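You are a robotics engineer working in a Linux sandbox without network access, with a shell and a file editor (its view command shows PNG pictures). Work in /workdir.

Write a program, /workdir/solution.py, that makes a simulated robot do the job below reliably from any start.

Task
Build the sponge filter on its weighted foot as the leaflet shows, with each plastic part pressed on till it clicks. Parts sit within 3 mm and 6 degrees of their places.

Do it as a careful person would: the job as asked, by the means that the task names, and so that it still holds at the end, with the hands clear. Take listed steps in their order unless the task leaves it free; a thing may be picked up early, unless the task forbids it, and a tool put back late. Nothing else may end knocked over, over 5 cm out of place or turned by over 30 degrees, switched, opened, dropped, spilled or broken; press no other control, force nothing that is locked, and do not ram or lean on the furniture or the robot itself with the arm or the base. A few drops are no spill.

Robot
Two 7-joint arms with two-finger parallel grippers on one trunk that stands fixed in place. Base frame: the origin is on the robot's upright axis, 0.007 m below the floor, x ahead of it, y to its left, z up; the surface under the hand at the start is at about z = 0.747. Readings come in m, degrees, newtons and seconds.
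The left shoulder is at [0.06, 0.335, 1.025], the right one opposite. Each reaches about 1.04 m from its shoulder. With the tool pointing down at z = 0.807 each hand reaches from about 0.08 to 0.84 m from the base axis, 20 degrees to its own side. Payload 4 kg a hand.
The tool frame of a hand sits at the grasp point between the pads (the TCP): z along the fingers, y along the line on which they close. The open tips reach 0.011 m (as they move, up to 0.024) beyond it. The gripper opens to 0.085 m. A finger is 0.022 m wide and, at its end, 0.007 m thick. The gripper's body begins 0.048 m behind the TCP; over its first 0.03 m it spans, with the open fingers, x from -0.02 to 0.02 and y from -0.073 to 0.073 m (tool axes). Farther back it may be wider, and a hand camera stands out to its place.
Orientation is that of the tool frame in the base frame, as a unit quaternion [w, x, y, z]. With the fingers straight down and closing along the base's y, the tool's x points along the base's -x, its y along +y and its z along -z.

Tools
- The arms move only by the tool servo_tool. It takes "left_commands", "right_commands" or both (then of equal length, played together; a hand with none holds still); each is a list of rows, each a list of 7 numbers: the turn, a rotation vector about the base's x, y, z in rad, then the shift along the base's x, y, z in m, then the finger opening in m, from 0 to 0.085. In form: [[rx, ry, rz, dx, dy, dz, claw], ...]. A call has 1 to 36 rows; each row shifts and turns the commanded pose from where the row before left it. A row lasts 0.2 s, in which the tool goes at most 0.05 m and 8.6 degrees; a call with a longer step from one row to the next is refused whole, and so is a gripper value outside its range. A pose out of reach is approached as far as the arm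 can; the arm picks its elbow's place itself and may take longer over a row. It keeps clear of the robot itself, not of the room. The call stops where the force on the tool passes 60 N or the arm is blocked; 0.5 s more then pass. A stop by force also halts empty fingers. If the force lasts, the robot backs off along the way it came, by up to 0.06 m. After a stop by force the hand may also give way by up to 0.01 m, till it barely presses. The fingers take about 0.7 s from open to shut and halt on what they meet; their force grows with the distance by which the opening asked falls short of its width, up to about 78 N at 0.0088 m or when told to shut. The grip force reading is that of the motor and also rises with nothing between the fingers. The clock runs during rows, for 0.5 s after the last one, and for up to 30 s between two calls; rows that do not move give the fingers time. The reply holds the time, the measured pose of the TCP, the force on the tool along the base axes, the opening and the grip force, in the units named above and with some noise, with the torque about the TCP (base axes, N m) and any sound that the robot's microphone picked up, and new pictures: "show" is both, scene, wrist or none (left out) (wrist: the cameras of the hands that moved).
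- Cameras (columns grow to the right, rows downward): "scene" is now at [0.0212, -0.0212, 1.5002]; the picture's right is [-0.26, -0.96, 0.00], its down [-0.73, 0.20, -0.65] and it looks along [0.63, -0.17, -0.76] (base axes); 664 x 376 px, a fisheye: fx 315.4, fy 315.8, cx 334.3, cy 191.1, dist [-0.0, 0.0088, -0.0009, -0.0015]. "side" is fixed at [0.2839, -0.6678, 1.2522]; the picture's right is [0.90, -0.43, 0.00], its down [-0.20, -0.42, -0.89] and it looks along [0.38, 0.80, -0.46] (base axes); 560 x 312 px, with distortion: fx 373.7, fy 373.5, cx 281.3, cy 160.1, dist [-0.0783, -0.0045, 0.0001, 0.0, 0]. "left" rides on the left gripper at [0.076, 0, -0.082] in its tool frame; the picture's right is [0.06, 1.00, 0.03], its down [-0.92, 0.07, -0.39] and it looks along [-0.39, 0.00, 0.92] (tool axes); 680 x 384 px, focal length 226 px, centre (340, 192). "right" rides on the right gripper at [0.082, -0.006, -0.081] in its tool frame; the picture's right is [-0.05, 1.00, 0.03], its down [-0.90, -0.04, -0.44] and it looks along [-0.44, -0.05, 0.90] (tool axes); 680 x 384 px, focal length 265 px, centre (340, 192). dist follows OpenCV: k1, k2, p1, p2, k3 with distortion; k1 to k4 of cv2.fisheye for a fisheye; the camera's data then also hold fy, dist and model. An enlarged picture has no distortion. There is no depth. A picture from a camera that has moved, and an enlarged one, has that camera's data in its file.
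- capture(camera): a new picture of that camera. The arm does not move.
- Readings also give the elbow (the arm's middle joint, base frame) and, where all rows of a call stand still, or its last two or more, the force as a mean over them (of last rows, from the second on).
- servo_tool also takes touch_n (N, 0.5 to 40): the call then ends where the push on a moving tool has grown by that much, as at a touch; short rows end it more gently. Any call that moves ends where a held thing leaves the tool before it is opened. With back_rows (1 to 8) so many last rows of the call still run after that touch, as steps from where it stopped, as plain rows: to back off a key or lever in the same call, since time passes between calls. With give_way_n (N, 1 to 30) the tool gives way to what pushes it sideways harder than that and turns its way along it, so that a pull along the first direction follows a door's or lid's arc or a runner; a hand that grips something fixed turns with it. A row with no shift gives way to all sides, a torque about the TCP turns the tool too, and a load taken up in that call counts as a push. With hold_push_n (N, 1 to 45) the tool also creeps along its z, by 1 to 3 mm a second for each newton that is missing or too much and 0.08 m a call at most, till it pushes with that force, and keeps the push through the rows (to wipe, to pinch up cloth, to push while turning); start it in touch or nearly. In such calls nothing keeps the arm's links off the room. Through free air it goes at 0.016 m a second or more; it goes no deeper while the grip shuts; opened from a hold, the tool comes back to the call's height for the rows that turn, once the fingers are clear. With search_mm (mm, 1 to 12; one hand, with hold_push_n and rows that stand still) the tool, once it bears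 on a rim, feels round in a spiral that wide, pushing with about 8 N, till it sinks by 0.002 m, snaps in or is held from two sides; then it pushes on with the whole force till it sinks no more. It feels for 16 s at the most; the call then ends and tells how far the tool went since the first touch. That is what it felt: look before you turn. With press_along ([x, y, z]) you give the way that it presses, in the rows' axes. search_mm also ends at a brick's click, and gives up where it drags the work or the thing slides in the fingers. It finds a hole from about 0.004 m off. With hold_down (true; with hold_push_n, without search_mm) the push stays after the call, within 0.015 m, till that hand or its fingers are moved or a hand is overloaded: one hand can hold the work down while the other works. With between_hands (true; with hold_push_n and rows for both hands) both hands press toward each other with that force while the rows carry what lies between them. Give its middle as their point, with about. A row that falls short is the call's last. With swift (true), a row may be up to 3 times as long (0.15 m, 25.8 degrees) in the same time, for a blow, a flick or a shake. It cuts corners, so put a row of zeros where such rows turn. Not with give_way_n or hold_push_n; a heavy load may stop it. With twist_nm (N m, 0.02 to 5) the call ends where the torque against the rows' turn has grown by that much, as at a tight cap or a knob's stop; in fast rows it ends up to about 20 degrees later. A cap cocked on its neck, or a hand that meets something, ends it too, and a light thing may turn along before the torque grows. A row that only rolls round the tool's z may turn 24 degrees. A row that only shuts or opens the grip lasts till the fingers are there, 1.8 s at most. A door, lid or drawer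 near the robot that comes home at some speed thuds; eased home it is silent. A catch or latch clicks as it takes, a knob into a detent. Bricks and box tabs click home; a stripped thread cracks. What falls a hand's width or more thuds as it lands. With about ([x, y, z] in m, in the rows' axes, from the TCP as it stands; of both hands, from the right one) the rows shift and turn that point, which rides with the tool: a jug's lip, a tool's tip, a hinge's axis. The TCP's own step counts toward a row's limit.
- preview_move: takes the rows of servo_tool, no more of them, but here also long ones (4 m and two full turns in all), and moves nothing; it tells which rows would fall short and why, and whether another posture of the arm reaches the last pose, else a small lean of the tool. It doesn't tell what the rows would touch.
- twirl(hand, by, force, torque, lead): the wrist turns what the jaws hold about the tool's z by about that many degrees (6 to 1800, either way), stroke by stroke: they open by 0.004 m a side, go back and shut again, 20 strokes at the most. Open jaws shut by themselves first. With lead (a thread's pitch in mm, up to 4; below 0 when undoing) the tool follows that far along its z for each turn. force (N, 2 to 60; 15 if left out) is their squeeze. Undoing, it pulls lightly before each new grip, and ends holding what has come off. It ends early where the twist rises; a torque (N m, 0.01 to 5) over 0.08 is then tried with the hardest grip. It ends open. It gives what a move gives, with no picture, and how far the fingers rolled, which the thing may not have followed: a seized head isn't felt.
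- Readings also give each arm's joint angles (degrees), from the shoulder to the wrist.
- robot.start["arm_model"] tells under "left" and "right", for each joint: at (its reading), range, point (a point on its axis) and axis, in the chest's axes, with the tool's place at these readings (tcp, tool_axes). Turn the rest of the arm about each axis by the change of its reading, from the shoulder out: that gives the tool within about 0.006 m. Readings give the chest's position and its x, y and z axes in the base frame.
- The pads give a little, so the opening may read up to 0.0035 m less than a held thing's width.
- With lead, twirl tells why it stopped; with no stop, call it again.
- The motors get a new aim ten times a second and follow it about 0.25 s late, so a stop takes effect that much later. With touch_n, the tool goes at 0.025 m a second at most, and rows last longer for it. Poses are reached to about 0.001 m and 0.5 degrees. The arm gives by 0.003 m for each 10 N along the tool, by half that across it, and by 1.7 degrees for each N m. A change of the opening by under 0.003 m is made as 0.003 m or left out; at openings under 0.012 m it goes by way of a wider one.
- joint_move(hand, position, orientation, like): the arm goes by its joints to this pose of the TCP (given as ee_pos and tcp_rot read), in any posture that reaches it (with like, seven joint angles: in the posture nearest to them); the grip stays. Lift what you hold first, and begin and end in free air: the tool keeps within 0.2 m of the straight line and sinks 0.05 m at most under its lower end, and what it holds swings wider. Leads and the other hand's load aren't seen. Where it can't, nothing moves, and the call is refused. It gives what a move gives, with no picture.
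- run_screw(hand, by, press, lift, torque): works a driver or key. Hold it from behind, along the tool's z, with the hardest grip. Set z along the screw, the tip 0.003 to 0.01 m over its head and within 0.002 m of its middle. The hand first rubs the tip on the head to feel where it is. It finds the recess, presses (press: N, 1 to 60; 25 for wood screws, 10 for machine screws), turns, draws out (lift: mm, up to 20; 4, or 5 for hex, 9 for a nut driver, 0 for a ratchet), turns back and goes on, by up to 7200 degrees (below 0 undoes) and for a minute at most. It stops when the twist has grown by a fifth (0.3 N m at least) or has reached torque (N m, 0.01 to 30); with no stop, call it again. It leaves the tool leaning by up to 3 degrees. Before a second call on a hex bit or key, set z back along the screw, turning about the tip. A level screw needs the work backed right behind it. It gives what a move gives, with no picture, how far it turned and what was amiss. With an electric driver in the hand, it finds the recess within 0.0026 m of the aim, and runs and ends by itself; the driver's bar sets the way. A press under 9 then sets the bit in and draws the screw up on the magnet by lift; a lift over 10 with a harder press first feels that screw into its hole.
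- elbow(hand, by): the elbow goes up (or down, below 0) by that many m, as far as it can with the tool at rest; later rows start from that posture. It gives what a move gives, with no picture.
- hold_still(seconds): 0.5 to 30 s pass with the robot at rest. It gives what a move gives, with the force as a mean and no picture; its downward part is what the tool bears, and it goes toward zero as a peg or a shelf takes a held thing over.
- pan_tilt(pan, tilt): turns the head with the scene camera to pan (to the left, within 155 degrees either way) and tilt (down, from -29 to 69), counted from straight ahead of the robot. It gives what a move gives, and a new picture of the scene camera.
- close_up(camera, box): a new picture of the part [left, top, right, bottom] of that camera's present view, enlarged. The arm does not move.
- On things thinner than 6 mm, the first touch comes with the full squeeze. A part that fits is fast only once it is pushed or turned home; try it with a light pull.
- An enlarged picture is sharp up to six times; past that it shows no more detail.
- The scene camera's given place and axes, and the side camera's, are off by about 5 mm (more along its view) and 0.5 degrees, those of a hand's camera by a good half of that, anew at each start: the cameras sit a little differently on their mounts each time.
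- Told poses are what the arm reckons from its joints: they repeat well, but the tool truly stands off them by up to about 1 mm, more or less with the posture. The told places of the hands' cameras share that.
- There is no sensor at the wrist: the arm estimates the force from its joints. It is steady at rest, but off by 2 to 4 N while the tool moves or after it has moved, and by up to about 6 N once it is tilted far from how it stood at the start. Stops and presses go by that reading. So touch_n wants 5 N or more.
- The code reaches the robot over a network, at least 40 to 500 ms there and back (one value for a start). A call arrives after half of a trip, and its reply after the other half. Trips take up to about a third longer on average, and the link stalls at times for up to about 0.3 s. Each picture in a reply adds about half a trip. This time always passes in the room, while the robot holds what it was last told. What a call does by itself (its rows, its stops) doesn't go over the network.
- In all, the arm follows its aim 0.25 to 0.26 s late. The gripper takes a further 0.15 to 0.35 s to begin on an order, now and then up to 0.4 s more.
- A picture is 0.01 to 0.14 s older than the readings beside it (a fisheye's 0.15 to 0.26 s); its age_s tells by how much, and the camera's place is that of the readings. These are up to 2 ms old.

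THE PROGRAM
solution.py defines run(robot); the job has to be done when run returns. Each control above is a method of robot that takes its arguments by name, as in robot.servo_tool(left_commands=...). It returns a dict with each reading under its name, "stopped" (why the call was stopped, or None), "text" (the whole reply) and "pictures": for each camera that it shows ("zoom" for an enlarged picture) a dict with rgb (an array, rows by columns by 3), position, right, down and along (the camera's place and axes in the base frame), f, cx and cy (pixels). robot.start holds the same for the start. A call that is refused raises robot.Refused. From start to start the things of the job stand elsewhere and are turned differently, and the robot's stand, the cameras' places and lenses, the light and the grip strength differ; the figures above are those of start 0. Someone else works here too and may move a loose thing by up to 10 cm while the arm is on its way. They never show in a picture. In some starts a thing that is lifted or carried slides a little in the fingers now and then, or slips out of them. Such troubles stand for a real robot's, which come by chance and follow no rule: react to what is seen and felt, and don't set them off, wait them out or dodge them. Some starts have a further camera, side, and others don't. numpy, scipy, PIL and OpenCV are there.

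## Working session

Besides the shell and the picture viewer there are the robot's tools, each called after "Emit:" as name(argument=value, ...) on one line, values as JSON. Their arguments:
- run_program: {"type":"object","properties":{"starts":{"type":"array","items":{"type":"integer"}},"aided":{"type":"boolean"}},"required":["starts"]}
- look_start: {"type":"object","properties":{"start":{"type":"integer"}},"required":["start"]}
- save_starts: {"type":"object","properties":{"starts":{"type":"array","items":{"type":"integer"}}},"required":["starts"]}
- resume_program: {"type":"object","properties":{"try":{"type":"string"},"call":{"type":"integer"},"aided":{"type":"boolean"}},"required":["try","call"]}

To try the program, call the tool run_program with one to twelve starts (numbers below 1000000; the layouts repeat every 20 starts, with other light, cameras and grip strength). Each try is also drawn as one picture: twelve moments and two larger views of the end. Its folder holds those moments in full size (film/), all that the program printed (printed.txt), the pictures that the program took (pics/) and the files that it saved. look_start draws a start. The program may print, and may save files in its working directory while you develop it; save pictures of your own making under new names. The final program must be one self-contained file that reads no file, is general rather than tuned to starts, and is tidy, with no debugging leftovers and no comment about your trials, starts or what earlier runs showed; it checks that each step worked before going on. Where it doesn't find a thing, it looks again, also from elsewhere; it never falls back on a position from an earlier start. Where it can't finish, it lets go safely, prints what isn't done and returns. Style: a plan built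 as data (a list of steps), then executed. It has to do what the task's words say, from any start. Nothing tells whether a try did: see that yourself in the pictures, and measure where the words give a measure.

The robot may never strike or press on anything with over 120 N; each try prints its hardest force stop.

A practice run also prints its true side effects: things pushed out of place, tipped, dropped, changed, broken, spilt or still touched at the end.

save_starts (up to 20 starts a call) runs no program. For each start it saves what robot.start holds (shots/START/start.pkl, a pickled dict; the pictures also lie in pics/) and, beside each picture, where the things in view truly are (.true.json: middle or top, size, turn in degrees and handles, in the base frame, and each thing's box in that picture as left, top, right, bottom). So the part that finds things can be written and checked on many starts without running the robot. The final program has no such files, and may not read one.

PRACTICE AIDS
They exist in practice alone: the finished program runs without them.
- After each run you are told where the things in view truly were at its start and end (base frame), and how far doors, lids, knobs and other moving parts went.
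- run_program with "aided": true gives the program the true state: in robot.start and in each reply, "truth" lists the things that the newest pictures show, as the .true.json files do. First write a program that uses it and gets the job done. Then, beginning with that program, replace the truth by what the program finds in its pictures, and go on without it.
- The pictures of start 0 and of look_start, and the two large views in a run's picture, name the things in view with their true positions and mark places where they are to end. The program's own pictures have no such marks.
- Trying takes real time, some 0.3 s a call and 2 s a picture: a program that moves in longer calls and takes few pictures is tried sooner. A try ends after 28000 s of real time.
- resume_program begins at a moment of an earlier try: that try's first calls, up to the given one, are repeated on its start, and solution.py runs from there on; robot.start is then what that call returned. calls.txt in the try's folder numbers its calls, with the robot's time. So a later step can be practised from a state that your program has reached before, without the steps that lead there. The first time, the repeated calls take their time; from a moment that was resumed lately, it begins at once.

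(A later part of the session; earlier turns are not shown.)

```bash
cd /workdir && cat dev/src/70_grasping.py dev/src/80_surveying.py
```

```text
# ---------------------------------------------------------------- choosing a grasp

MOUNTING_SLANTS = 30, 45, 55, 65, 75, 83, 90, 100
TURNING_SLANTS = 100, 105, 110
ANY_SLANTS = range(-180, 180, 15)
GRIP_DEPTHS = 2, 3, 4, 5, 6, 7, 8, 10, 12, 15, 18
WORKING_HEADING = 50


@dataclass
class Grasp:
    """The hand takes the part from its pose to its goal; hold is the tool's pose in the part's frame."""

    cost: float
    hand: Hand
    part: Thing
    pose: Pose
    hold: Pose
    width: float
    opening: float
    goal: Pose

    @property
    def tool(self):
        return self.pose @ self.hold


def holds(pinch, slants):
    """Turns of the tool in the part's frame, each with places for the TCP and how poorly the pads bear there."""
    heights, depths = grid(np.arange(pinch.low - 4, pinch.high + 7, 2.0), GRIP_DEPTHS).T[..., None]
    along = np.linspace(pinch.low, pinch.high, 60) - heights
    for slant in slants:
        inward = depths + along * np.cos(np.radians(slant))
        bearing = (abs(along * np.sin(np.radians(slant))) < 10.5) & (inward > 1.5) & (inward < 36)
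        length, depth = bearing.mean(1) * (pinch.high - pinch.low), (inward * bearing).sum(1) / bearing.sum(1).clip(1)
        costs = 8 * (1 - length / 18).clip(0) ** 2 + 10 * (1 - depth / 12).clip(0) ** 2
        for azimuth in pinch.azimuths:
            R = pinch.frame.R @ pointing(azimuth, slant)
            places = pinch.frame @ (heights * MM * Z) + (depths * MM - finger_reach(pinch.width * MM)) * R[:, 2]
            yield R, places[length > 4], costs[length > 4]


def crowding(relief, rest_of_relief, width, opening, R, places):
    """How cramped a hand, turned by R, is at each place as it closes from the opening to the width (both in mm).

    The rest of the relief is what is left of it without the part. Where the hand would touch, the cost is infinite.
    """
    fingers, body, closed = (shape.skin @ R.T for shape in (*gripper(opening)[:2], gripper(width)[0]))
    costs = np.full(len(places), np.inf)
    tight = relief.clearance(fingers, places, 2)
    free = tight > 0.7 * MM
    if free.any():
        easy, bulk = relief.clearance(fingers, places[free], 5), relief.clearance(body, places[free], 8)
        closing = rest_of_relief.clearance(closed, places[free], 2)
        costs[free] = np.where((bulk > 3 * MM) & (closing > 0.4 * MM), 2 * (easy < 0) + (1 - bulk / 0.02).clip(0)
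                               + (1 - np.minimum(tight[free], closing) / (3 * MM)).clip(0), np.inf)
    return costs


def alike_poses(part, pose):
    """The poses in which the part looks the same; a round part is spun so that its -x is its upper side."""
    poses = [pose, pose @ part.end_for_end] if part.reversible else [pose]
    if not part.round:
        return poses
    return [Pose(turn(Z, heading_of(pose.z)) @ turn(Y, angle_between(Z, pose.z)), pose.p) for pose in poses]


def forward_of(tool):
    """The level direction in which a hand with its camera on top faces."""
    return unit(level_part(tool.x + tool.z))


def plan_grasp(scene, hands, part, poses, slants, goals_from, rise, tried, pull=0):
    """The best grasp, or None, to take the part from one of these poses to a goal that it enters from this far above.

    Grasps like those that were tried on it before count as worse, and so do those in which the arm
    falls short of this upward pull.
    """
    relief, rest_of_relief = scene.relief(), scene.relief(without=part)
    picks = []
    for hand, pose, pinch in itertools.product(hands, poses, part.pinches):
        for R, places, costs in holds(pinch, slants):
            tool = pose @ Pose(R, places.mean(0))
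            if tool.z[2] > -0.15 or abs(tool.y[2]) > 0.55:
                continue
            strain = 0.5 * hand.arm.strain(tool, tool.shifted(0.07 * Z)) + 15 * tool.y[2] ** 2
            strain += sum(grasp.part is part and grasp.hand is hand and turn_between(grasp.tool, tool) < 35
                          for grasp in tried) ** 2
            strain += pull and hand.arm.strong_posture(tool, pull)[0] / 2
            for spare, extra in ((14, 0), (8, 1)) if strain < np.inf else ():
                gaps = round(pinch.width), round(pinch.width) + spare
                total = costs + strain + extra + crowding(relief, rest_of_relief, *gaps, tool.R, pose @ places)
                if (free := total < np.inf).any():
                    picks.append((total.min(), hand, pose, pinch, gaps, R, places[free], total[free]))
    grasps = []
    for least, hand, pose, pinch, gaps, R, places, costs in sorted(picks, key=first):
        if any(grasp.cost < least + 0.5 for grasp in grasps):
            break
        for goal in goals_from(pose):
            tool = goal @ Pose(R, places.mean(0))
            aside = heading_of(forward_of(tool)) + hand.outward * WORKING_HEADING
            if abs(aside) < 100 and abs(tool.y[2]) < 0.55:
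                strain = (0.5 * hand.arm.strain(tool, tool.shifted(rise * Z)) + (aside / 30) ** 2 + 2 * tool.z[2] ** 2
                          + (turn_between(pose, goal) / 150) ** 2)
                if strain < np.inf:
                    total = costs + strain + crowding(rest_of_relief, rest_of_relief, *gaps, tool.R, goal @ places)
                    grasp = Grasp(total.min(), hand, part, pose, Pose(R, places[total.argmin()]),
                                  pinch.width * MM, gaps[1] * MM, goal)
                    way = grasp.tool, grasp.tool.shifted(0.07 * Z), goal @ grasp.hold
                    if grasp.cost + hand.arm.strain(*way) < np.inf:
                        grasps.append(grasp)
    return min(grasps, key=attrgetter("cost"), default=None)
# ---------------------------------------------------------------- looking round

HEAD_TILT = 47
HEAD_TILES = (0.17, 0.65), (-0.25, 0.21), (-0.72, -0.21)


def shift_in(picture, shape, pose, slack, colour=None):
    """By how much, across the line of sight, the picture shows the shape off this pose."""
    middle, pixel = pose @ shape.middle, max(shape.reach / 90, 0.4 * MM)
    ray = unit(middle - picture.camera.p)
    aside = unit(np.cross(ray, picture.camera.y))
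    offsets = offsets_within((slack, slack), pixel) @ [aside, np.cross(ray, aside)]
    return search(shape, [replace(picture, doubt=0)], middle, [pose.R], offsets, colour, pixel)[0][1].p - pose.p


class Surveyor:
    """Keeps the scene up to date with the cameras of the head and of the hands."""

    def __init__(self, link, scene, hands):
        self.link, self.scene, self.hands = link, scene, hands
        self.head_correction = Pose()

    def begin(self):
        """Find the leaflet and the foot. Tells the order of the rings."""
        if not self.scene.foot:
            for hand in self.hands:
                hand.calibrate()
            self.link.call("pan_tilt", pan=0, tilt=HEAD_TILT)
            self.locate_leaflet()
            self.locate_foot()
        picture = self.locate_leaflet()
        return read_ring_order(picture, self.scene.leaflet)

    def locate_foot(self):
        """Measure the foot, and by it the table's height and how far off the head sees things."""
        scene, sighting = self.scene, self.locate(FOOT)
        foot = Pose(p=scene.measured[FOOT].p)
        if sighting.eye[0] < WORK_AREA[0][0]:
            if all(np.linalg.norm(again.pose.p - sighting.pose.p) > 5 * MM for again in self.survey()[FOOT]):
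                raise Setback(f"the {FOOT.name} is no longer where it was")
            self.head_correction = Pose(p=foot @ FOOT.shape.middle - sighting.middle_when(FOOT, foot.R, foot.p[2]))
        scene.foot, scene.level = foot, foot.p[2]
        scene.forget(FOOT)

    def head_view(self):
        for hand in self.hands:
            hand.park()
        return View(self.link, "scene", self.head_correction, self.scene.bare,
                    screens=self.hands[0].screens(), doubt=0.7 * MM)

    def views_ahead(self):
        yield self.head_view()
        for hand in self.hands:
            hand.travel(Pose(pointing(-15 * hand.outward, 80), (0.6, 0.25 * hand.outward, 1.0)))
            yield hand.view(MM)

    def locate_leaflet(self):
        """Find the leaflet and give a close-up of it."""
        scene = self.scene
        places = grid(spaced(0.6, 1.05, 0.008), spaced(-0.45, 0.45, 0.008), [scene.level])
        far_side = grid((0.7, 1.1), (-0.55, 0.55), (scene.level, scene.level + 0.2))
        for view in self.views_ahead():
            pose = find_leaflet(view.close_up(far_side), places)
            if pose:
                picture = view.around(pose @ LEAFLET.middle, 0.28)
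                scene.leaflet = fitted_leaflet(picture, pose)
                return picture
        raise Setback("the leaflet is not to be seen")

    def survey(self):
        """Note from the head where all things seem to be. Gives their sightings."""
        scene, view = self.scene, self.head_view()
        tiles = [view.close_up(grid((0.4, 0.7, 1.0), tile, [scene.level])) for tile in HEAD_TILES]
        table = TableMap(tiles, scene.level)
        if scene.foot:
            scene.follow_filter(table.chart)
        return scene.take_in(table)

    def overviews(self, wanted):
        """Sightings of the wanted thing: twice from the head, then from the hands."""
        scene = self.scene
        for count in (1, 3):
            yield from scene.undisputed(wanted, self.survey()[wanted])[:count]
        for point in grid((0.6, 0.8, 0.45), (-0.2, 0.2, 0, -0.45, 0.45), [scene.level]):
            hand = self.hand_for(point)
            with suppress(Setback):
                hand.look_at(point, heading_of(point - hand.arm.shoulder), 60, distance=0.32)
                table = TableMap([hand.view(MM).whole.behind(*scene.screens())], scene.level)
                yield from scene.undisputed(wanted, table.sightings(wanted))[:1]

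    def hand_for(self, point):
        return min(self.hands, key=lambda hand: np.linalg.norm(point - hand.arm.shoulder))

    def locate(self, thing):
        """Find the thing, and measure it and what stands near it. Gives the sighting that led to it.

        A thing that is moved between two pictures fits them poorly, so a poor fit is taken only at the second look.
        """
        scene, tried = self.scene, []
        for sighting in self.overviews(thing):
            middle = sighting.pose @ thing.shape.middle
            looks = sum(np.linalg.norm(middle - place) < 0.03 for place in tried)
            if sighting.score > 0.3 and looks < 2:
                tried.append(middle)
                if self.measure(thing, sighting, SURE if looks and scene.foot else CLEAR):
                    for other in scene.neighbours(thing, 0.06):
                        if other not in scene.measured and scene.foot:
                            self.measure(other, scene.sighted[other][0])
                    return sighting
        raise Setback(f"the {thing.name} is not to be found")

    def measure(self, thing, sighting, least=SURE):
        """Look at a sighted thing from two sides, and if they leave a doubt, from above. Tells whether it is there."""
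        scene, point = self.scene, sighting.pose @ thing.shape.middle
        scene.sighted[thing] = [sighting]
        hand, wholes, close_ups = self.hand_for(point), [], []
        with suppress(Setback):
            for swing, dip, apart in ((35, 55, 0), (-35, 55, 32), (0, 80, 25)):
                hand.look_at(point, heading_of(point - hand.arm.shoulder) + swing * hand.outward, dip,
                             apart=apart, unlike=wholes[-1].camera.p if wholes else None)
                view = hand.view(1.5 * MM)
                wholes.append(view.whole.behind(*scene.screens()))
                close_ups.append(view.around(point, thing.shape.reach + 0.025).behind(*scene.screens()))
                if apart and not LIKELY < scene.measure(thing, close_ups, least) < CERTAIN:
                    break
        if thing not in scene.measured:
            return False
        for other in scene.neighbours(thing, 0.12) if scene.foot else ():
            middle = scene.sighted[other][0].pose @ other.shape.middle
            if other not in scene.measured and all(angle_between(middle - p.camera.p, p.camera.z) < 50 for p in wholes):
                scene.measure(other, wholes)
        return True

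    def look_again(self, hand, part, pose):
        """The pose of a part that the hand is about to take. A sponge's pores lend some merit to any fit."""
        picture = hand.view(0.7 * MM).around(pose @ part.shape.middle, part.shape.reach + 0.012)
        picture = picture.behind(*self.scene.screens(without=part))
        guesses = pose, pose.shifted(shift_in(picture, part.shape, pose, 8 * MM, part.colour))
        sure, pose = best_fit(part, guesses, [picture], shift=3 * MM, swing=1)
        if sure < (CLEAR if part in SPONGES else LIKELY):
            raise Setback(f"the {part.name} is no longer where it was")
        return pose


class Watcher:
    """A free hand that looks on at a step from across the heading of the working hand, and keeps off its way."""

    def __init__(self, scene, hand, step, across=None, way=()):
        self.scene, self.hand, self.step, self.way = scene, hand, step, way
        self.heading = -hand.outward * WORKING_HEADING if across is None else across - hand.outward * 115
        self.take_place()

    def take_place(self, unlike=None):
        """Go where the filter is in view, see that it stands where it did, and make the view agree with its place."""
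        scene, shape, before, worker = self.scene, self.scene.filter_shape(), self.scene.foot.p, self.hand.other
        self.hand.look_at(before + self.step.mouth * Z, self.heading, 25, 0.24, 37, unlike, self.way)
        self.view = view = self.hand.view(0.7 * MM)
        held = [(worker.load.part.shape, worker.pose @ worker.load.pose)] if worker.load else []
        seen = scene.follow_filter(replace(view.whole.behind(*held), doubt=MM))
        if not seen or np.linalg.norm(scene.foot.p - before) > 0.012:
            raise Setback("the filter is not where it was")
        picture = replace(view.around(scene.foot @ shape.middle, shape.reach + 0.015).behind(*held), doubt=0.01 * MM)
        rough = scene.foot.shifted(shift_in(picture, shape, scene.foot, 0.01))
        fit = refine([Fit(shape, rough, MM, 0.01)], [picture])[0]
        view.correction = view.correction.shifted(scene.foot.p - fit.pose.p)

    def pictures(self, points):
        """Close-ups of these points and of the filter's top, from here and from a second place."""
        points = np.vstack([points, self.scene.top + grid((-0.03, 0.03), (-0.03, 0.03), (-0.035, 0))])
        picture = replace(self.view.close_up(points), screens=self.hand.screens())
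        self.take_place(unlike=picture.camera.p)
        return [picture, self.view.close_up(points)]

    def part_near(self, forms, guesses, pictures, least, **doubts):
        """The pose of the part, in one of its forms, near one of the guesses; None if its merit is under the least.

        It is fitted together with the filter's top, so that their places come out true against each other.
        """
        scene, socket = self.scene, self.scene.socket
        in_view = [picture.behind(*scene.screens()) for picture in pictures]
        sure, pose, part = max(((*best_fit(form, guesses, in_view, **doubts), form) for form in forms), key=first)
        if sure < (least if colour_share(part, pose, in_view) > 0.25 else 0.48):
            return None
        rest = [(scene.filter_shape(without=socket), scene.foot)] if socket is not FOOT else []
        top, fit = refine([Fit(socket.shape, scene.foot @ scene.built[socket], 0.1 * MM, np.array([0.3, 0.3, 5])),
                           Fit(part.shape, pose, **doubts)], [picture.behind(*rest) for picture in pictures], 1.2 * MM)
        return fit.pose.shifted(scene.top - top.pose @ (socket.shape.height * Z))

    def measure_load(self):
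        """See how the part sits in the working hand. Tells where its lower end is, from the mouth of the step."""
        hand, part = self.hand.other, self.step.part
        forms = part.forms(hand.load.pose.inverse.y, 1 - hand.reading("finger_gap") / hand.load.width)
        shape, tool, held = forms[0].shape, hand.pose, hand.pose @ hand.load.pose
        middle = held @ shape.middle
        points = middle + 1.4 * (held @ shape.corners - middle)
        others, own = self.pictures(points), hand.view(2 * MM).close_up(points)
        in_view = [picture.behind(*self.scene.screens()) for picture in (own, *others)]
        turns = [turn(tool.y, angle) @ held.R for angle in spaced(-30, 30, np.degrees(1.2 * MM / shape.reach))]
        offsets = offsets_within((0.012, 0.004, 0.012), 0.6 * MM) @ tool.R.T
        hits = [hit for drop in (0, 0.018)
                for hit in search(shape, in_view, middle - drop * Z, turns, offsets, part.colour, 0.6 * MM)]
        guesses = best_poses(hits, 3)
        own = replace(own.shifted(-shift_in(own, shape, guesses[0], 3 * MM, part.colour)), doubt=MM)
        pose = self.part_near(forms, guesses, [own, *others], LIKELY,
                              shift=5 * MM, swing=np.array([0.5, 10, 0.5]), axes=tool.R)
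        if pose is None:
            hand.check_load(by_feel=True)
            raise Setback(f"the {part.name} sits badly in the fingers")
        hand.load.pose = tool.inverse @ pose
        return pose.p - self.scene.foot.p - self.step.mouth * Z

    def inspect(self):
        """The pose of the part on the foot, be it in line or perched on top; None if it isn't on the filter."""
        scene, step, part, shape = self.scene, self.step, self.step.part, self.step.part.shape
        self.take_place()
        span = np.vstack([circle(shape.radius + 0.012, z, 8) for z in (step.seat - 0.01, step.mouth + shape.height)])
        pictures = self.pictures(scene.foot @ span)
        in_view = [picture.behind(*scene.screens()) for picture in pictures]
        offsets = offsets_within((0.003, 0.003, 0.007), 0.5 * MM)
        hits = [search(shape, in_view, scene.foot @ shape.middle + height * Z, part.turns(*UPRIGHT),
                       offsets, part.colour, 0.6 * MM)[0]
                for height in spaced(step.seat, step.mouth, 0.012)]
        turns = [R for tilt in range(12, 91, 13) for R in part.turns(tilt, 0)]
        perched = search(shape, in_view, scene.foot @ (step.mouth * Z + shape.middle / 2), turns,
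                         offsets_within((0.018, 0.018, 0.025), MM), part.colour, MM)
        pose = self.part_near([part], best_poses(hits, 3) + best_poses(perched, 4), pictures, SURE, swing=10)
        return pose and scene.foot.inverse @ pose
```

```bash
cd /workdir && cat dev/src/90_building.py
```

```text
# ---------------------------------------------------------------- building

ATTEMPTS = 8
TURN_OVERS = 3
HOVER = 4 * MM
ENTRY = 5 * MM
HOME_WITHIN = 2.5 * MM
GENTLE_FORCE, CLICK_FORCE = 10, 50
PULL_FORCE, HOLD_FORCE = 60, 47


class Builder:
    def __init__(self, robot):
        self.link, self.scene = Link(robot), Scene()
        self.hands = left, right = [Hand(self.link, self.scene, side) for side in ("left", "right")]
        left.other, right.other = right, left
        self.surveyor = Surveyor(self.link, self.scene, self.hands)
        self.tried, self.turn_overs = [], 0

    def persist(self, action):
        """Do the action; after a setback, free the hands and try it anew."""
        for attempts_left in reversed(range(ATTEMPTS)):
            try:
                return action()
            except Setback as setback:
                print(f"Setback: {setback}.")
                self.free_hands()
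                if not attempts_left:
                    raise

    def free_hands(self):
        for hand in self.hands:
            with suppress(Setback):
                if hand.load:
                    hand.glide(hand.raised(hand.pose))
                    self.set_down(hand, hand.load.source)
            with suppress(Setback):
                if hand.load:
                    hand.feel_down_to(hand.pose.shifted((self.scene.level - hand.pose.p[2]) * Z))
                    self.let_go(hand)
                hand.glide(hand.raised(hand.pose))

    def withdraw(self):
        for hand in self.hands * 2:
            with suppress(Setback):
                hand.park()

    def perform(self, step):
        """Put the step's part on, and see and hear that it is home. Tells whether it is.

        If it sits home and yet won't click, and the part under it could be on by its wrong end, it is taken off
        again, so that the step before can be done anew.
        """
        scene, part, clicks, onlooker = self.scene, step.part, None, None

        def attempt():
            nonlocal clicks, onlooker
            pose = onlooker and Watcher(scene, onlooker, step).inspect()
            if pose is None:
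                grasp = self.turn_over(step) if part is scene.socket else self.fetch(step)
                clicks, onlooker = self.link.clicks, grasp.hand.other
                pose = self.mount(step, grasp)
            for pushes_left in reversed(range(3)):
                if pose is None:
                    raise Setback(f"the {part.name} is not on the filter")
                scene.measured[part] = scene.foot @ pose
                seated, clicked = pose.p[2] < step.seat + HOME_WITHIN, self.link.clicks > clicks
                if not clicked and (angle_between(Z, pose.z) > 7 or np.linalg.norm(level_part(pose.p)) > 4 * MM):
                    self.move_aside([part])
                    raise Setback(f"the {part.name} sat askew on the filter")
                if seated and (clicked or not step.clicks):
                    scene.add(step, pose)
                    return True
                if pushes_left:
                    pose = self.push(step, pose)
            if not (seated and scene.socket.reversible and self.turn_overs < TURN_OVERS):
                raise Setback(f"the {part.name} does not go home")
            self.move_aside([part])
            self.turn_overs += 1
            return False

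        return self.persist(attempt)

    # into the hand

    def mounting_grasp(self, step, hands, poses, slants=MOUNTING_SLANTS, pull=0):
        seats = [self.scene.foot @ Pose(turn(Z, yaw), step.seat * Z) for yaw in range(0, 360, 10)]
        return plan_grasp(self.scene, hands, step.part, poses, slants, lambda pose: seats,
                          step.mouth - step.seat + 0.03, self.tried, pull)

    def fetch(self, step):
        """Take the part in a grasp with which it can be put on. Where there is none, first make room."""
        scene, part = self.scene, step.part
        for _ in range(3):
            self.surveyor.locate(part)
            if grasp := self.mounting_grasp(step, self.hands, alike_poses(part, scene.measured[part])):
                self.pick(grasp)
                return grasp
            self.move_aside([part, *scene.neighbours(part, 0.06)])
        raise Setback(f"there is no way to take the {part.name}")

    def move_aside(self, parts):
        """Set the first of these parts that can be taken down on a free spot."""
        scene = self.scene
        spots = scene.free_spots()
        for part in filter(scene.measured.get, parts):
            def goals_from(pose):
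                tilt = angle_between(Z, pose.z)
                rests = [rest[0] for rest in part.rests] + [180] * part.reversible
                R = pose.tilted_to(min(rests, key=lambda rest: abs(rest - tilt)))
                return [part.shape.centred(turn(Z, yaw) @ R, spot + (part.shape.rest_height(R) + MM) * Z)
                        for spot in spots for yaw in range(0, 360, 30)]

            poses = alike_poses(part, scene.measured[part])
            if grasp := plan_grasp(scene, self.hands, part, poses, ANY_SLANTS, goals_from, 0.06, self.tried):
                self.pick(grasp)
                grasp.hand.load.source = grasp.goal
                return self.set_down(grasp.hand, grasp.goal)
        raise Setback(f"there is no room to take the {parts[0].name}")

    def take_hold(self, grasp, posture=None):
        hand, part, tool = grasp.hand, grasp.part, grasp.tool
        self.tried.append(grasp)
        hand.grip(grasp.opening)
        rise = hand.raised(tool).p - tool.p
        hand.travel(tool.shifted(rise), posture)
        pose = self.surveyor.look_again(hand, part, grasp.pose)
        hand.glide((pose @ grasp.hold).shifted(rise))
        if not hand.feel_down_to(pose @ grasp.hold):
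            raise Setback(f"something is in the way to the {part.name}")
        pose = self.surveyor.look_again(hand, part, pose)
        if not hand.is_at(pose @ grasp.hold, 6 * MM):
            raise Setback(f"the {part.name} is not between the fingers")
        hand.glide(Pose(hand.pose.R, pose @ grasp.hold.p))
        hand.close_on(part, grasp.width)
        hand.load = Load(part, grasp.hold.inverse, grasp.width, grasp.opening, hand.pose @ grasp.hold.inverse)

    def pick(self, grasp):
        hand = grasp.hand
        hand.other.park()
        self.take_hold(grasp)
        self.scene.forget(grasp.part)
        hand.glide(hand.raised(hand.pose))
        hand.check_load()

    def turn_over(self, step):
        """Pull the step's part off the filter, which the other hand holds down, to put it on by its other end.

        The nearer arm pulls, with its elbow out to the side: that way two joints of its shoulder share the load.
        """
        scene, part = self.scene, step.part
        hand = self.surveyor.hand_for(scene.foot.p)
        hand.park()
        Watcher(scene, hand.other, step)
        poses = [scene.foot @ scene.built[part] @ part.end_for_end @ Pose(turn(Z, spin)) for spin in range(0, 15, 3)]
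        hand.arm.swivel = 65 * hand.outward
        try:
            grasp = self.mounting_grasp(step, [hand], poses, TURNING_SLANTS, PULL_FORCE)
            if grasp is None:
                raise Setback(f"there is no way to turn the {part.name} over")
            point = self.steady(hand.other, scene.fast[-2], heading_of(grasp.tool.z))
            self.take_hold(grasp, hand.arm.strong_posture(grasp.tool, PULL_FORCE)[1])
            hand.pull_off(point, PULL_FORCE, HOLD_FORCE)
            if hand.load:
                scene.remove_socket()
        finally:
            hand.arm.swivel = 0
            if hand.other.load:
                self.let_go(hand.other, 0.08)
        if not hand.load:
            raise Setback(f"the {part.name} does not come off")
        return grasp

    def steady(self, hand, part, across):
        """Take a part of the filter with a level hand, from across this heading. Gives the point between the pads."""
        pinch, pose = part.pinches[0], self.scene.foot @ self.scene.built[part]
        point, gap = pose @ ((pinch.low + pinch.high + 3) / 2 * MM * Z), pinch.width + 20
        turns = [pointing(across - apart * hand.outward, 90) for apart in range(95, 180, 10)]
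        _, tool, posture = self.pressing_stance([hand], turns, gap, point, 0.012 * Z, HOLD_FORCE)
        hand.grip(gap * MM)
        hand.travel(hand.raised(tool), posture)
        if not hand.feel_down_to(tool):
            raise Setback(f"something is in the way to the {part.name}")
        hand.grip(0)
        hand.load = Load(part, tool.inverse @ pose, pinch.width * MM, gap * MM, pose)
        return point

    def set_down(self, hand, pose):
        tool = pose @ hand.load.pose.inverse
        hand.travel(hand.raised(tool))
        hand.feel_down_to(tool)
        self.scene.measured[hand.load.part] = hand.pose @ hand.load.pose
        self.let_go(hand)

    def let_go(self, hand, back=0.045):
        """Open the fingers and draw them back from the part, then up."""
        opening, hand.load = hand.load.opening, None
        hand.grip(opening)
        hand.glide(hand.pose.shifted(0.005 * Z - back * hand.pose.z))
        hand.glide(hand.raised(hand.pose))

    # from the hand onto the filter

    def approach(self, step, hand, tool, posture=None):
        """Bring the hand into free air over this pose at the filter. Gives the other hand as its watcher."""
        way = [tool.shifted(height * Z) @ hand.points() for height in (step.seat - step.mouth, 0, 0.05)]
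        hand.travel(hand.raised(tool), posture)
        return Watcher(self.scene, hand.other, step, heading_of(forward_of(tool)), way)

    def mount(self, step, grasp):
        """Put the held part on and press it home. Gives its pose on the foot as it is then seen."""
        hand, scene = grasp.hand, self.scene
        for attempts_left in reversed(range(4)):
            try:
                watcher = self.enter(step, hand, grasp.goal.R)
                break
            except Setback:
                if not (hand.load and attempts_left):
                    raise
                hand.glide(hand.raised(hand.pose))
        end = (hand.pose @ hand.load.pose).p
        depth = end[2] - scene.foot.p[2] - step.seat
        if step.clicks:
            hand.press(end, depth + 3 * MM, CLICK_FORCE, clench=True)
        else:
            hand.press(end, depth - 0.5 * MM, GENTLE_FORCE)
        scene.measured[step.part] = hand.pose @ hand.load.pose
        self.let_go(hand)
        return watcher.inspect()

    def enter(self, step, hand, R):
        """Bring the part, turned by R, in line with the filter and start it on. Gives the watcher."""
        scene = self.scene

        def over():
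            return Pose(R, scene.foot.p + (step.mouth + HOVER) * Z) @ hand.load.pose.inverse

        watcher = self.approach(step, hand, over())
        watcher.measure_load()
        home = over().shifted((step.seat - step.mouth) * Z)
        skin = gripper(round(hand.load.width / MM))[2].skin
        if scene.relief().clearance(skin @ home.R.T, home.p, 0)[0] < 0 or hand.arm.strain(home) == np.inf:
            raise Setback(f"the {step.part.name} has slid too far in the fingers")
        hand.glide(over().shifted(5 * MM * Z))
        for within in spaced(0.7 * MM, 1.6 * MM, 0.2 * MM):
            hand.glide(over())
            end = watcher.measure_load()
            in_line = np.linalg.norm(level_part(end)) < within and hand.is_at(over(), 2.5 * MM)
            if in_line or not hand.is_at(over(), 6 * MM):
                break
        if not in_line:
            raise Setback(f"the {step.part.name} does not come in line with the filter")
        clicks = self.link.clicks
        height = end[2] - hand.press(hand.pose @ hand.load.pose.p, end[2] + ENTRY, GENTLE_FORCE)
        if step.part.soft:
            height = watcher.measure_load()[2]
        if (height > -ENTRY / 2 and self.link.clicks == clicks) or turn_between(hand.pose, over()) > 6:
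            raise Setback(f"the {step.part.name} catches on the rim")
        return watcher

    def pressing_stance(self, hands, turns, gap, point, contact, force):
        """The hand, the tool's pose and the posture that best press this contact on the tool down on the point."""
        relief, body = self.scene.relief(), gripper(gap)[1].skin
        tools = [Pose(R, point - R @ contact) for R in turns]
        stances = [(*hand.arm.strong_posture(tool, -force), hand, tool) for hand in hands for tool in tools
                   if relief.clearance(body @ tool.R.T, tool.p, 8)[0] > 6 * MM
                   and hand.arm.strain(tool.shifted(0.04 * Z)) < np.inf]
        strain, posture, hand, tool = min(stances, key=first, default=(np.inf, None, None, None))
        if strain == np.inf:
            raise Setback("there is no room for the hand at the filter")
        return hand, tool, posture

    def push(self, step, pose):
        """Push the part down from above, a ring on both sides of the core. Gives its pose as it is then seen."""
        top = self.scene.foot @ pose @ (step.part.shape.height * Z)
        gap, slant, inset = (32, 60, 0) if step.part in RINGS else (0, 90, 0.015)
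        force = CLICK_FORCE if step.clicks else GENTLE_FORCE
        contact = np.array([-0.011, 0, finger_reach(gap * MM) - inset])
        turns = [pointing(heading, slant) for heading in range(-90, 91, 10)]
        hand, tool, posture = self.pressing_stance(self.hands, turns, gap, top + HOVER * Z, contact, force)
        hand.grip(gap * MM)
        watcher = self.approach(step, hand, tool, posture)
        hand.travel(hand.raised(tool), posture)
        hand.feel_down_to(tool)
        hand.press(top, HOVER + pose.p[2] - step.seat + 5 * MM, force)
        hand.glide(hand.raised(hand.pose))
        return watcher.inspect()


def run(robot):
    builder, plan, done = Builder(robot), build_plan(RINGS), 0
    try:
        plan = build_plan(builder.persist(builder.surveyor.begin))
        while done < len(plan):
            name = plan[done].part.name
            if builder.perform(plan[done]):
                print(f"The {name} is home.")
                done += 1
            else:
                print(f"The {name} does not click; the part under it is turned over.")
                done -= 1
        print("The sponge filter is built.")
    except Setback as setback:
        print(f"Stopped, as {setback}. Not done: {', '.join(step.part.name for step in plan[done:])}.")
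    builder.withdraw()
```

```bash
cd /workdir && cat dev/src/60_robot.py
```

```text
# ---------------------------------------------------------------- the robot

WIDE_OPEN = 0.085
JOINT_STIFFNESS = np.array([620, 620, 800, 2800, 500, 500, 500])
TORQUE_LIMITS = np.array([39, 39, 39, 39, 9, 9, 9])
LIMB_WEIGHTS = 23, 16, 28
LEAD_LIMIT = 0.033


class Refusal(Setback):
    """The robot did not take a call."""


class NoWay(Setback):
    """An arm has no clear way to where it should go."""


class Link:
    """Passes calls on to the robot, keeps its latest readings and counts the clicks that it hears."""

    def __init__(self, robot):
        self.robot, self.readings, self.clicks = robot, dict(robot.start), 0

    def call(self, name, **arguments):
        try:
            reply = getattr(self.robot, name)(**{key: np.asarray(value).tolist() for key, value in arguments.items()})
        except self.robot.Refused as refusal:
            raise Refusal(f"{name} was refused: {refusal}") from None
        self.readings.update(reply)
        self.clicks += any(sound in str(reply.get("heard")) for sound in ("snap", "click"))
        return reply


def camera_pose(shot):
    return Pose(Rotation.from_matrix(np.c_[shot["right"], shot["down"], shot["along"]]).as_matrix(), shot["position"])


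class View:
    """What a camera sees from where it stands: its whole picture, and close-ups that match it in colour."""

    def __init__(self, link, camera, correction, bare, **traits):
        self.link, self.camera, self.correction, self.traits = link, camera, correction, traits
        self.whole = whole = self.picture(link.call("capture", camera=camera)["pictures"][camera])
        table = whole.project(bare[whole.shows(bare)])
        whole.image /= commonest_colour(whole.sample(table if len(table) > 20 else self.spread(whole)))

    @staticmethod
    def spread(picture):
        return grid(*(np.arange(10, side - 10, 12) for side in picture.size))

    def picture(self, shot):
        return Picture(np.float32(shot["rgb"]) / 150, self.correction @ camera_pose(shot), shot["f"],
                       np.array([shot["cx"], shot["cy"]]) - 0.5,
                       fisheye=shot["dist"] if shot.get("model") == "fisheye" else None, **self.traits)

    def close_up(self, points):
        """An enlarged picture that takes in these points."""
        whole = self.whole
        pixels = whole.project(points).clip(0, whole.size)
        middle, half = (pixels.max(0) + pixels.min(0)) / 2, np.maximum(np.ptp(pixels, axis=0) / 2, 32)
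        if whole.fisheye is None:
            half = (half / whole.size).max() * whole.size
        middle = middle.clip(half, whole.size - half)
        box = np.round(np.r_[middle - half, middle + half]).astype(int)
        picture = self.picture(self.link.call("close_up", camera=self.camera, box=box)["pictures"]["zoom"])
        pixels = self.spread(picture)
        same = whole.sample(whole.project(picture.camera.p + picture.ray(pixels)))
        picture.image *= np.median((same + 1e-3) / (picture.sample(pixels) + 1e-3), 0)
        return picture

    def around(self, point, radius):
        return self.close_up(point + circle(radius, 0, 8) @ self.whole.camera.R.T)


class Arm:
    """The kinematics of an arm with a ball shoulder, an elbow and a ball wrist.

    Swivel is how far to the left of straight up the elbow is best held.
    """

    SWIVELS = np.arange(-60, 61, 5.0)

    def __init__(self, model, chest):
        self.axes, self.points, self.at = (np.array(model[key]) for key in ("axis", "point", "at"))
        self.chest, self.tool = chest, Pose(np.transpose(model["tool_axes"]), model["tcp"])
        self.low, self.high = np.transpose(model["range"])
        self.swivel = 0
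        points, axes, stretched = self.stance(np.zeros(7))
        self.signs, self.shoulder, self.flange = np.round(axes.sum(1)), points[1], np.round(stretched.R)
        self.upper_arm, self.forearm, self.hand = np.diff([*points[1::2, 2], stretched.p[2]])

    def stance(self, joints):
        """A point and the axis of each joint, and the tool's pose."""
        link, points, axes = self.chest, [], []
        for axis, point, angle in zip(unit(self.axes), self.points, joints - self.at):
            points.append(link @ point)
            axes.append(link.R @ axis)
            link = link @ Pose().turned(turn(axis, angle), point)
        return np.array(points), np.array(axes), link @ self.tool

    def jacobian(self, joints):
        points, axes, tool = self.stance(joints)
        return np.c_[axes, np.cross(axes, tool.p - points)].T

    def give(self, joints, lever):
        """How far the aim has to lead the tool for each newton that it presses down at this offset from the TCP."""
        jacobian = self.jacobian(joints)
        return jacobian / JOINT_STIFFNESS @ jacobian.T @ np.r_[np.cross(lever, -Z), -Z]

    def strength(self, joints, way):
        """How hard the tool can pull up (way 1) or press down (way -1) in this posture."""
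        points, axes, tool = self.stance(joints)
        ends = np.array([*points[1::2], tool.p])
        *limbs, lever = (np.cross(axes, place - points)[:, 2] for place in (*(ends[1:] + ends[:-1]) / 2, tool.p))
        borne = LIMB_WEIGHTS @ (limbs * (np.arange(7) < [[3], [5], [7]]))
        return np.min((TORQUE_LIMITS - borne * np.sign(way * lever)) / (abs(lever) + 1e-6))

    def postures(self, pose):
        """The strains and the joint angles of the postures that reach this pose."""
        wrist = pose.p - self.hand * pose.z
        span, line = np.linalg.norm(wrist - self.shoulder), unit(wrist - self.shoulder)
        upper, fore = self.upper_arm, self.forearm
        if not 0.265 < span < upper + fore - 0.012 or (wrist[0] < 0.25 and abs(wrist[1]) < 0.3):
            return np.empty(0), np.empty((0, 7))
        rise = np.arccos((upper ** 2 + span ** 2 - fore ** 2) / (2 * upper * span))
        bend = np.arccos((span ** 2 - upper ** 2 - fore ** 2) / (2 * upper * fore))
        aside, swivels = unit(np.cross(Z, line)), np.radians(self.swivel + self.SWIVELS)[:, None]
        out = np.cross(line, aside) * np.cos(swivels) + aside * np.sin(swivels)
        along, hinge = line * np.cos(rise) + out * np.sin(rise), np.cross(out, line)
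        shoulders = np.stack([np.cross(hinge, along), hinge, along], 2)
        wrists = np.swapaxes(shoulders @ turn(Y, np.degrees(bend)), 1, 2) @ pose.R @ self.flange.T

        def ball(R, sign):
            return np.c_[np.arctan2(sign * R[:, 1, 2], sign * R[:, 0, 2]), sign * np.arccos(R[:, 2, 2].clip(-1, 1)),
                         np.arctan2(sign * R[:, 2, 1], -sign * R[:, 2, 0])]

        joints = self.signs * np.degrees(np.vstack([np.c_[ball(shoulders, a), 0 * swivels + bend, ball(wrists, b)]
                                                    for a in (1, -1) for b in (1, -1)]))
        leeway = np.minimum(joints - self.low, self.high - joints)
        strains = ((np.tile(self.SWIVELS, 4) / 40) ** 2 + ((joints[:, :6:2] / 120) ** 2).sum(1)
                   + ((25 - leeway).clip(0) ** 2).sum(1) / 150 + (1 - abs(joints[:, 5]) / 20).clip(0) ** 2
                   + max(2 - np.degrees(bend) / 25, 0) ** 2)
        elbow_room = np.linalg.norm(level_part(self.shoulder + upper * along), axis=1)
        allowed = (leeway.min(1) > 6) & np.tile(elbow_room > 0.2, 4)
        return strains[allowed], joints[allowed]

    def rough_posture(self, pose, near=0, within=np.inf):
        """The strain and the joint angles of the easiest posture for this pose; out of reach the strain is infinite."""
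        strains, joints = self.postures(pose)
        return min(zip(strains + (((joints - near) / within) ** 2).sum(1), joints), key=first, default=(np.inf, None))

    def strong_posture(self, pose, force):
        """The strain, with the newtons it falls short, and the joint angles of the best posture for an upward force."""
        return min(((strain + max(abs(force) - self.strength(joints, np.sign(force)), 0), joints)
                    for strain, joints in zip(*self.postures(pose))), key=first, default=(np.inf, None))

    def strain(self, *poses):
        return max(self.rough_posture(pose)[0] for pose in poses)

    def posture(self, pose, near, within=170):
        """Joint angles that reach the pose exactly, best within so many degrees of those near; or None."""
        strain, joints = self.rough_posture(pose, near, within)
        if strain == np.inf:
            return None
        for _ in range(3):
            miss = self.stance(joints)[2].way_to(pose)
            joints = joints + np.degrees(np.linalg.lstsq(self.jacobian(joints), miss, rcond=0.01)[0])
        return joints


def finger_reach(opening):
    """How far the finger tips stand beyond the TCP."""
    return np.sqrt(0.05715 ** 2 - (opening / 2 - 0.0051) ** 2) - 0.03204


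@cache
def gripper(gap):
    """The shapes of the fingers, of the rest of the hand and of the whole hand at this opening in mm."""
    half, tip = gap / 2, finger_reach(gap * MM) / MM

    def pairs(*boxes):
        return [Block((-x, side * (half + inner), tip - back), (x, side * (half + outer), tip - front))
                for x, inner, outer, back, front in boxes for side in (-1, 1)]

    fingers = pairs((11, 0, 7, 37.5, 0), (8, 7, 10, 20, 4), (8, 7, 14, 39, 18))
    body = pairs((19.5, 1, 15, 72, 39), (13.5, 3, 31, 57, 39), (13.5, 15, max(31, 62 - half), 75, 55)) + [
        Block((low, -y, back), (high, y, front)) for low, high, y, back, front in (
            (-20, 20, max(half + 31, 62), -95, -48), (-38, 38, 43, -160, -70), (-46, 46, 46, -310, -150),
            (-53, -38, 18, -125, -88), (68, 95, 20, -105, -78), (38, 68, 15, -115, -95), (46, 95, 45, -170, -150))]
    return Shape(*fingers, grain=4 * MM), Shape(*body, grain=12 * MM), Shape(*fingers, *body, grain=25 * MM)


def open_pads():
    """The pads of the wide open gripper, with the edges that its own camera sees."""
    blocks = []
    for side in (-1, 1):
        face, seam, back = side * np.array([42.65, 44.2, 49.25])
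        lines = [((x, y, -26.5), (x, y, 4)) for x, y in ((11, face), (11, seam), (11, back), (-11, face))]
        lines += [((11, face, -26.5), (11, back, -26.5)), ((11, face, -26.5), (-11, face, -26.5)),
                  ((4, face, 11), (-4, face, 11))]
        blocks.append(Block((-11, face, -26.5), (11, back, 11), lines))
    return Shape(*blocks)


@dataclass
class Load:
    """A held part with its pose in the tool's frame. It was taken from this opening; the source is where it was."""

    part: Thing
    pose: Pose
    width: float
    opening: float
    source: Pose


class Hand:
    def __init__(self, link, scene, side):
        self.link, self.scene, self.side = link, scene, side
        self.outward = 1 if side == "left" else -1
        start = link.readings
        self.arm = Arm(start["arm_model"][side], Pose(np.transpose(start["chest axes"]), start["chest position"]))
        self.mount = self.pose.inverse @ camera_pose(start["pictures"][side])
        self.rest = Pose(pointing(20 * self.outward, 20), (0.36, 0.44 * self.outward, 1.05))
        self.camera_error, self.opening = Pose(), WIDE_OPEN
        self.load = self.other = None

    def reading(self, name):
        return np.array(self.link.readings[f"{self.side}_{name}"])

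    @property
    def pose(self):
        return Pose(Rotation.from_quat(np.roll(self.reading("tcp_rot"), -1)).as_matrix(), self.reading("ee_pos"))

    @property
    def joints(self):
        return self.reading("joint angles")

    @property
    def shape(self):
        return gripper(round(self.reading("finger_gap") / MM))[2]

    # seeing

    def screens(self):
        return tuple((hand.shape, hand.pose) for hand in (self, self.other))

    def view(self, doubt):
        correction = self.pose @ self.camera_error.inverse @ self.pose.inverse
        return View(self.link, self.side, correction, self.scene.bare, screens=self.screens(), doubt=doubt)

    def calibrate(self):
        """Find how the camera truly sits, from how it sees the open pads."""
        self.travel(Pose(pointing(0, 55), (0.52, 0.3 * self.outward, 1.08)))
        self.camera_error = Pose()
        pads, tool, view = open_pads(), self.pose, self.view(0.01 * MM)
        pictures = [replace(view.around(tool @ (0.004, y, -0.008), 0.02), screens=()) for y in (-0.046, 0.046)]
        middle = tool @ pads.middle
        ray = unit(middle - view.whole.camera.p)
        offsets = offsets_within((0.011, 0.011), 0.4 * MM) @ [tool.y, unit(np.cross(ray, tool.y))]
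        hits = [search(pads, pictures, middle + depth * ray, [tool.R], offsets, pixel=0.4 * MM)[0]
                for depth in spaced(-0.021, 0.021, 1.5 * MM)]

        def best(poses, span):
            fits = [refine([Fit(pads, pose, 5 * MM, 1)], pictures, span)[0] for pose in poses]
            return max(fits, key=attrgetter("support")).pose

        rough = best([pose for _, pose in sorted(hits, key=first)[-5:]], 1.5 * MM)
        self.camera_error = tool.inverse @ best([rough.shifted(k * MM * rough.z) for k in range(-4, 5)], 0.7 * MM)

    def viewpoints(self, point, heading, dip, distance, keep_off):
        """The cost, the direction and a free tool pose of lines of sight to the point round this heading and dip."""
        relief, others = self.scene.relief(), KDTree(np.vstack([self.other.cloud(self.other.joints), *keep_off]))
        for swing, steeper in grid(np.arange(-70, 71, 10), np.arange(-10, 31, 10)):
            R = pointing(heading + swing, 110 - dip - steeper)
            ray = R @ unit(self.mount.z - 0.08 * self.mount.y)
            for farther in (0, 0.03, 0.06, 0.1, 0.16):
                pose = Pose(R, point - ray * (distance + farther) - R @ self.mount.p)
                strain, joints = self.arm.rough_posture(pose, self.joints, 170)
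                if strain < np.inf and all(self.room(joints, relief, others) > (0, 0.02, 0)):
                    yield (swing / 20) ** 2 + (steeper / 12) ** 2 + (farther / 0.07) ** 2 + 0.5 * strain, ray, pose
                    break

    def look_at(self, point, heading, dip, distance=0.22, apart=0, unlike=None, keep_off=()):
        """Bring the camera to see the point.

        The view is best so many degrees apart from that of the eye unlike or, without one, from a view to follow.
        """
        self.grip(WIDE_OPEN)
        if places := list(self.viewpoints(point, heading, dip, distance, keep_off)):
            costs, rays, poses = map(np.array, zip(*places))
            partners, extra = (rays, costs) if unlike is None else (unit([point - unlike]), 0)
            lack = (apart - angle_between(rays, partners)).clip(0)
            for pose in poses[np.argsort(costs + ((lack / 3) ** 2 + extra).min(1))[:9:4]]:
                with suppress(NoWay):
                    return self.travel(pose)
        raise Setback("there is no room to look from")

    def check_load(self, by_feel=False):
        """Make sure that the part is still held. A soft one is first looked for, as to feel it is to squash it."""
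        load = self.load
        if load.part.soft:
            if not by_feel and colour_share(load.part, self.pose @ load.pose, [self.view(MM).whole]) > 0.2:
                return
            self.grip(0)
        if self.reading("finger_gap") < self.opening + 2 * MM:
            self.load = None
            raise Setback(f"the {load.part.name} is not in the fingers")

    # going through free air

    def points(self):
        """Points of the hand and of its load, in the tool's frame."""
        load = [self.load.pose @ thinned(self.load.part.shape.skin, 151)] if self.load else []
        return np.vstack([self.shape.skin, *load])

    def cloud(self, joints):
        """Points of the arm, the hand and its load in this posture."""
        pivots, _, tool = self.arm.stance(joints)
        bones = np.vstack([spaced(pivots[k], pivots[k + 2], 0.05) for k in (1, 3)])
        return np.vstack([tool @ self.points(), *(bones + 0.05 * out for out in (X, Y, Z, -X, -Y, -Z))])

    def room(self, joints, relief, others):
        """What is left, beyond a safe distance, to the things on the table, to the other arm and to the walls."""
        cloud = self.cloud(joints)
        apart = others.query(cloud, distance_upper_bound=0.07)[0].min()
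        return np.array([relief.clearance(cloud, 0 * Z, 18)[0] - 0.012, apart - 0.022, self.scene.leeway(cloud)])

    def raised(self, pose):
        """The pose lifted into free air."""
        clearance = self.scene.relief().clearance(self.points() @ pose.R.T, pose.p, 22)[0]
        return pose.shifted(max(0.03, 0.02 - clearance) * Z)

    def stations(self, goal, last):
        """Postures that a way to the goal may pass: between here and there, or farther back, farther out and higher."""
        arm, start, now = self.arm, self.pose, self.joints
        offsets = grid((0, -0.07, -0.15), (0, 0.1 * self.outward), (0, 0.05, 0.12, 0.22))
        postures = [arm.rough_posture(self.rest)[1]]
        for share in np.linspace(0, 1, 5):
            near, between = now + share * (last - now), start.toward(goal, share)
            for R in (between.R, arm.stance(near)[2].R) if 0 < share < 1 else (between.R,):
                postures += [arm.rough_posture(Pose(R, between.p + offset), near, 40)[1] for offset in offsets]
        return [joints for joints in postures if joints is not None]

    def route(self, goal, last):
        """The postures of the shortest way to the goal that has room, and the more of it the farther from its ends."""
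        relief, others = self.scene.relief(), KDTree(self.other.cloud(self.other.joints))
        ends = np.array([self.pose.p, goal.p])
        tight = np.minimum(0, [self.room(joints, relief, others) for joints in (self.joints, last)]) - 4 * MM

        def has_room(joints):
            away = np.linalg.norm(level_part(self.arm.stance(joints)[2].p - ends), axis=1, keepdims=True)
            return all(self.room(joints, relief, others) > np.min([*(tight + away / 4), (0.025, 0.008, 0)], 0))

        @cache
        def is_open(a, b):
            way = spaced(postures[a], postures[b], 3)
            return all(map(has_room, way[np.argsort((np.arange(len(way)) + 4) % 9)]))

        postures = np.array([self.joints, last])
        if is_open(0, 1):
            return [last]
        postures = np.vstack([postures, *filter(has_room, self.stations(goal, last))])
        costs = np.linalg.norm(postures[:, None] - postures, axis=2) + 15
        for _ in range(1500):
            onward, chain = dijkstra(costs, indices=1, return_predecessors=True)[1], [0]
            while onward[chain[-1]] >= 0:
                chain.append(onward[chain[-1]])
            shut = next((leg for leg in zip(chain, chain[1:]) if not is_open(*leg)), None)
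            if shut is None:
                return list(postures[chain[1:]])
            costs[shut] = costs[shut[::-1]] = np.inf
        return []

    def travel(self, goal, like=None):
        """Go by the joints, over stations if the direct way isn't clear, and best end in a posture like this one.

        The other hand makes way if need be.
        """
        for within in (170, 40, 80) if like is None else (5, 5, 40, 170):
            last = None if self.is_at(goal) else self.arm.posture(goal, self.joints if like is None else like, within)
            route = [] if last is None else self.route(goal, last)
            for joints in route:
                if not self.swing(goal if joints is route[-1] else self.arm.stance(joints)[2], joints):
                    break
        if not self.is_at(goal):
            if self.other.load or self.other.is_at(self.other.rest) or goal is self.rest:
                raise NoWay(f"the {self.side} hand finds no clear way")
            self.other.park()
            self.travel(goal, like)

    def swing(self, pose, joints, halvings=3):
        """Turn all joints evenly to this posture, in halves if the arc is too wide. Tells whether they got there."""
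        def move():
            return self.link.call("joint_move", hand=self.side, position=pose.p, like=joints,
                                  orientation=np.roll(Rotation.from_matrix(pose.R).as_quat(), 1))

        halfway = (self.joints + joints) / 2
        middle = self.arm.stance(halfway)[2]
        sag = middle.p - (self.pose.p + pose.p) / 2
        if np.linalg.norm(sag) < 0.15 and sag[2] > -0.035:
            with suppress(Refusal):
                if stopped := self.carry(move):
                    raise Setback(f"the {self.side} arm was {stopped}")
                return abs(self.joints - joints).max() < 45
        return halvings and self.swing(middle, halfway, halvings - 1) and self.swing(pose, joints, halvings - 1)

    def carry(self, move):
        """Make the move; where it stops for a load that seems lost but is still there, go on. Tells why it stopped."""
        for _ in range(12):
            stopped = move()["stopped"]
            if "left the tool" not in str(stopped):
                break
            if self.load:
                self.check_load()
        return stopped

    def is_at(self, pose, within=5 * MM):
        return np.linalg.norm(self.pose.way_to(pose) * (0.05, 0.05, 0.05, 1, 1, 1)) < within

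    def park(self):
        self.travel(self.rest)
        if not self.load:
            self.grip(WIDE_OPEN)

    # short straight moves

    def servo(self, rows, **options):
        commands = {f"{self.side}_commands": [[*row, self.opening] for row in rows]}
        return self.link.call("servo_tool", **commands, **options)

    def grip(self, opening):
        if opening != self.opening:
            self.opening = opening
            self.servo(np.zeros((2, 6)))

    def close_on(self, part, width):
        """Shut the fingers on the part. A sponge's bore narrows in them, so they try anew till the squeeze is right."""
        opening, asked = self.opening, width - part.squeeze
        self.grip(asked)
        for _ in range(6 * (part in SPONGES)):
            miss = self.reading("finger_gap") - (width - part.squeeze)
            if abs(miss) < 0.5 * MM:
                break
            asked -= 0.6 * miss
            self.grip(opening)
            self.grip(asked)

    def glide(self, pose, stride=0.015, **options):
        def move():
            way = self.pose.way_to(pose)
            count = min(36, 1 + int(max(np.linalg.norm(way[:3]) / 0.09, np.linalg.norm(way[3:]) / stride)))
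            return self.servo([way / count] * count, **options)

        return self.carry(move)

    def feel_down_to(self, pose):
        """Go down till the pose is reached or something is in the way. Tells whether it was reached."""
        for _ in range(5):
            before = self.pose.p[2]
            if not self.glide(pose, 5 * MM, touch_n=8) or before - self.pose.p[2] < 2 * MM:
                break
        return self.is_at(pose, 3.5 * MM)

    def press(self, point, depth, force, clench=False):
        """Go straight down by this depth at most, bearing on the point, till a click or this force; then ease off.

        The arm is springy, so under load its aim is led on in such a way that the tool stays on its line. A lead
        over the limit lasts for one call only, so that call goes all the way. Tells how far the tool went.
        """
        start, clicks, tare = self.pose, self.link.clicks, self.reading("contact_force")[2]
        give = self.arm.give(self.joints, point - start.p)
        aim, gone, drift = np.zeros((3, 6))
        for _ in range(60):
            sunk, borne = -gone[5], max((aim[5] - gone[5]) / give[5], 0)
            felt = self.reading("contact_force")[2] - tare
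            if self.link.clicks > clicks or sunk > depth - 0.3 * MM or max(felt, 0.6 * borne) > force:
                break
            if clench and borne > 7:
                self.grip(0)
            if np.linalg.norm((give * (borne + 4) - drift)[3:]) > LEAD_LIMIT:
                wanted = give * force * np.clip(borne / max(felt, 1), 0.75, 1.1) - drift
            elif borne > 3:
                wanted = give * (borne + 4) - drift
            else:
                stride = min(np.clip(min(sunk, depth - sunk) / 3, 2.5 * MM, 0.015), depth - sunk + 0.3 * MM)
                wanted = np.r_[-drift[:5], give[5] * borne - stride]
            wanted[5] -= sunk
            count = 1 + int(abs(aim[5] - wanted[5]) / (8 * MM))
            stopped = self.servo([(wanted - aim) / count] * count)["stopped"]
            gone = start.way_to(self.pose)
            aim = gone if stopped else wanted
            drift[:5] += 0.4 * gone[:5]
            if stopped and "left the tool" not in stopped:
                break
        self.servo([(gone - aim) / 3] * 3)
        return -gone[5]

    def pull_off(self, point, pull, hold):
        """Pull the held part up off its seat at the point while the other hand holds the rest down, with these forces.

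        If the part doesn't come off, let go of it.
        """
        def rows(hand, forces):
            return np.outer(forces, np.r_[hand.arm.give(hand.joints, point - hand.pose.p), 0])

        def rise():
            return self.pose.p[2] - self.other.pose.p[2]

        self.grip(0)
        before, ramp = rise(), np.full(14, 1 / 14)
        pulling, holding = rows(self, np.pad(-pull * ramp, 3)), rows(self.other, np.pad(hold * ramp, (0, 6)))
        commands = {f"{self.side}_commands": pulling, f"{self.other.side}_commands": holding}
        reply = self.link.call("servo_tool", **commands)
        if rise() > before + 0.01:
            self.glide(self.raised(self.pose))
        if rise() < before + 0.03 or self.reading("finger_gap") < self.load.width / 2:
            self.grip(self.load.opening)
            self.load = None
        if not reply["stopped"]:
            self.other.servo(-holding[:len(ramp), :6])
```

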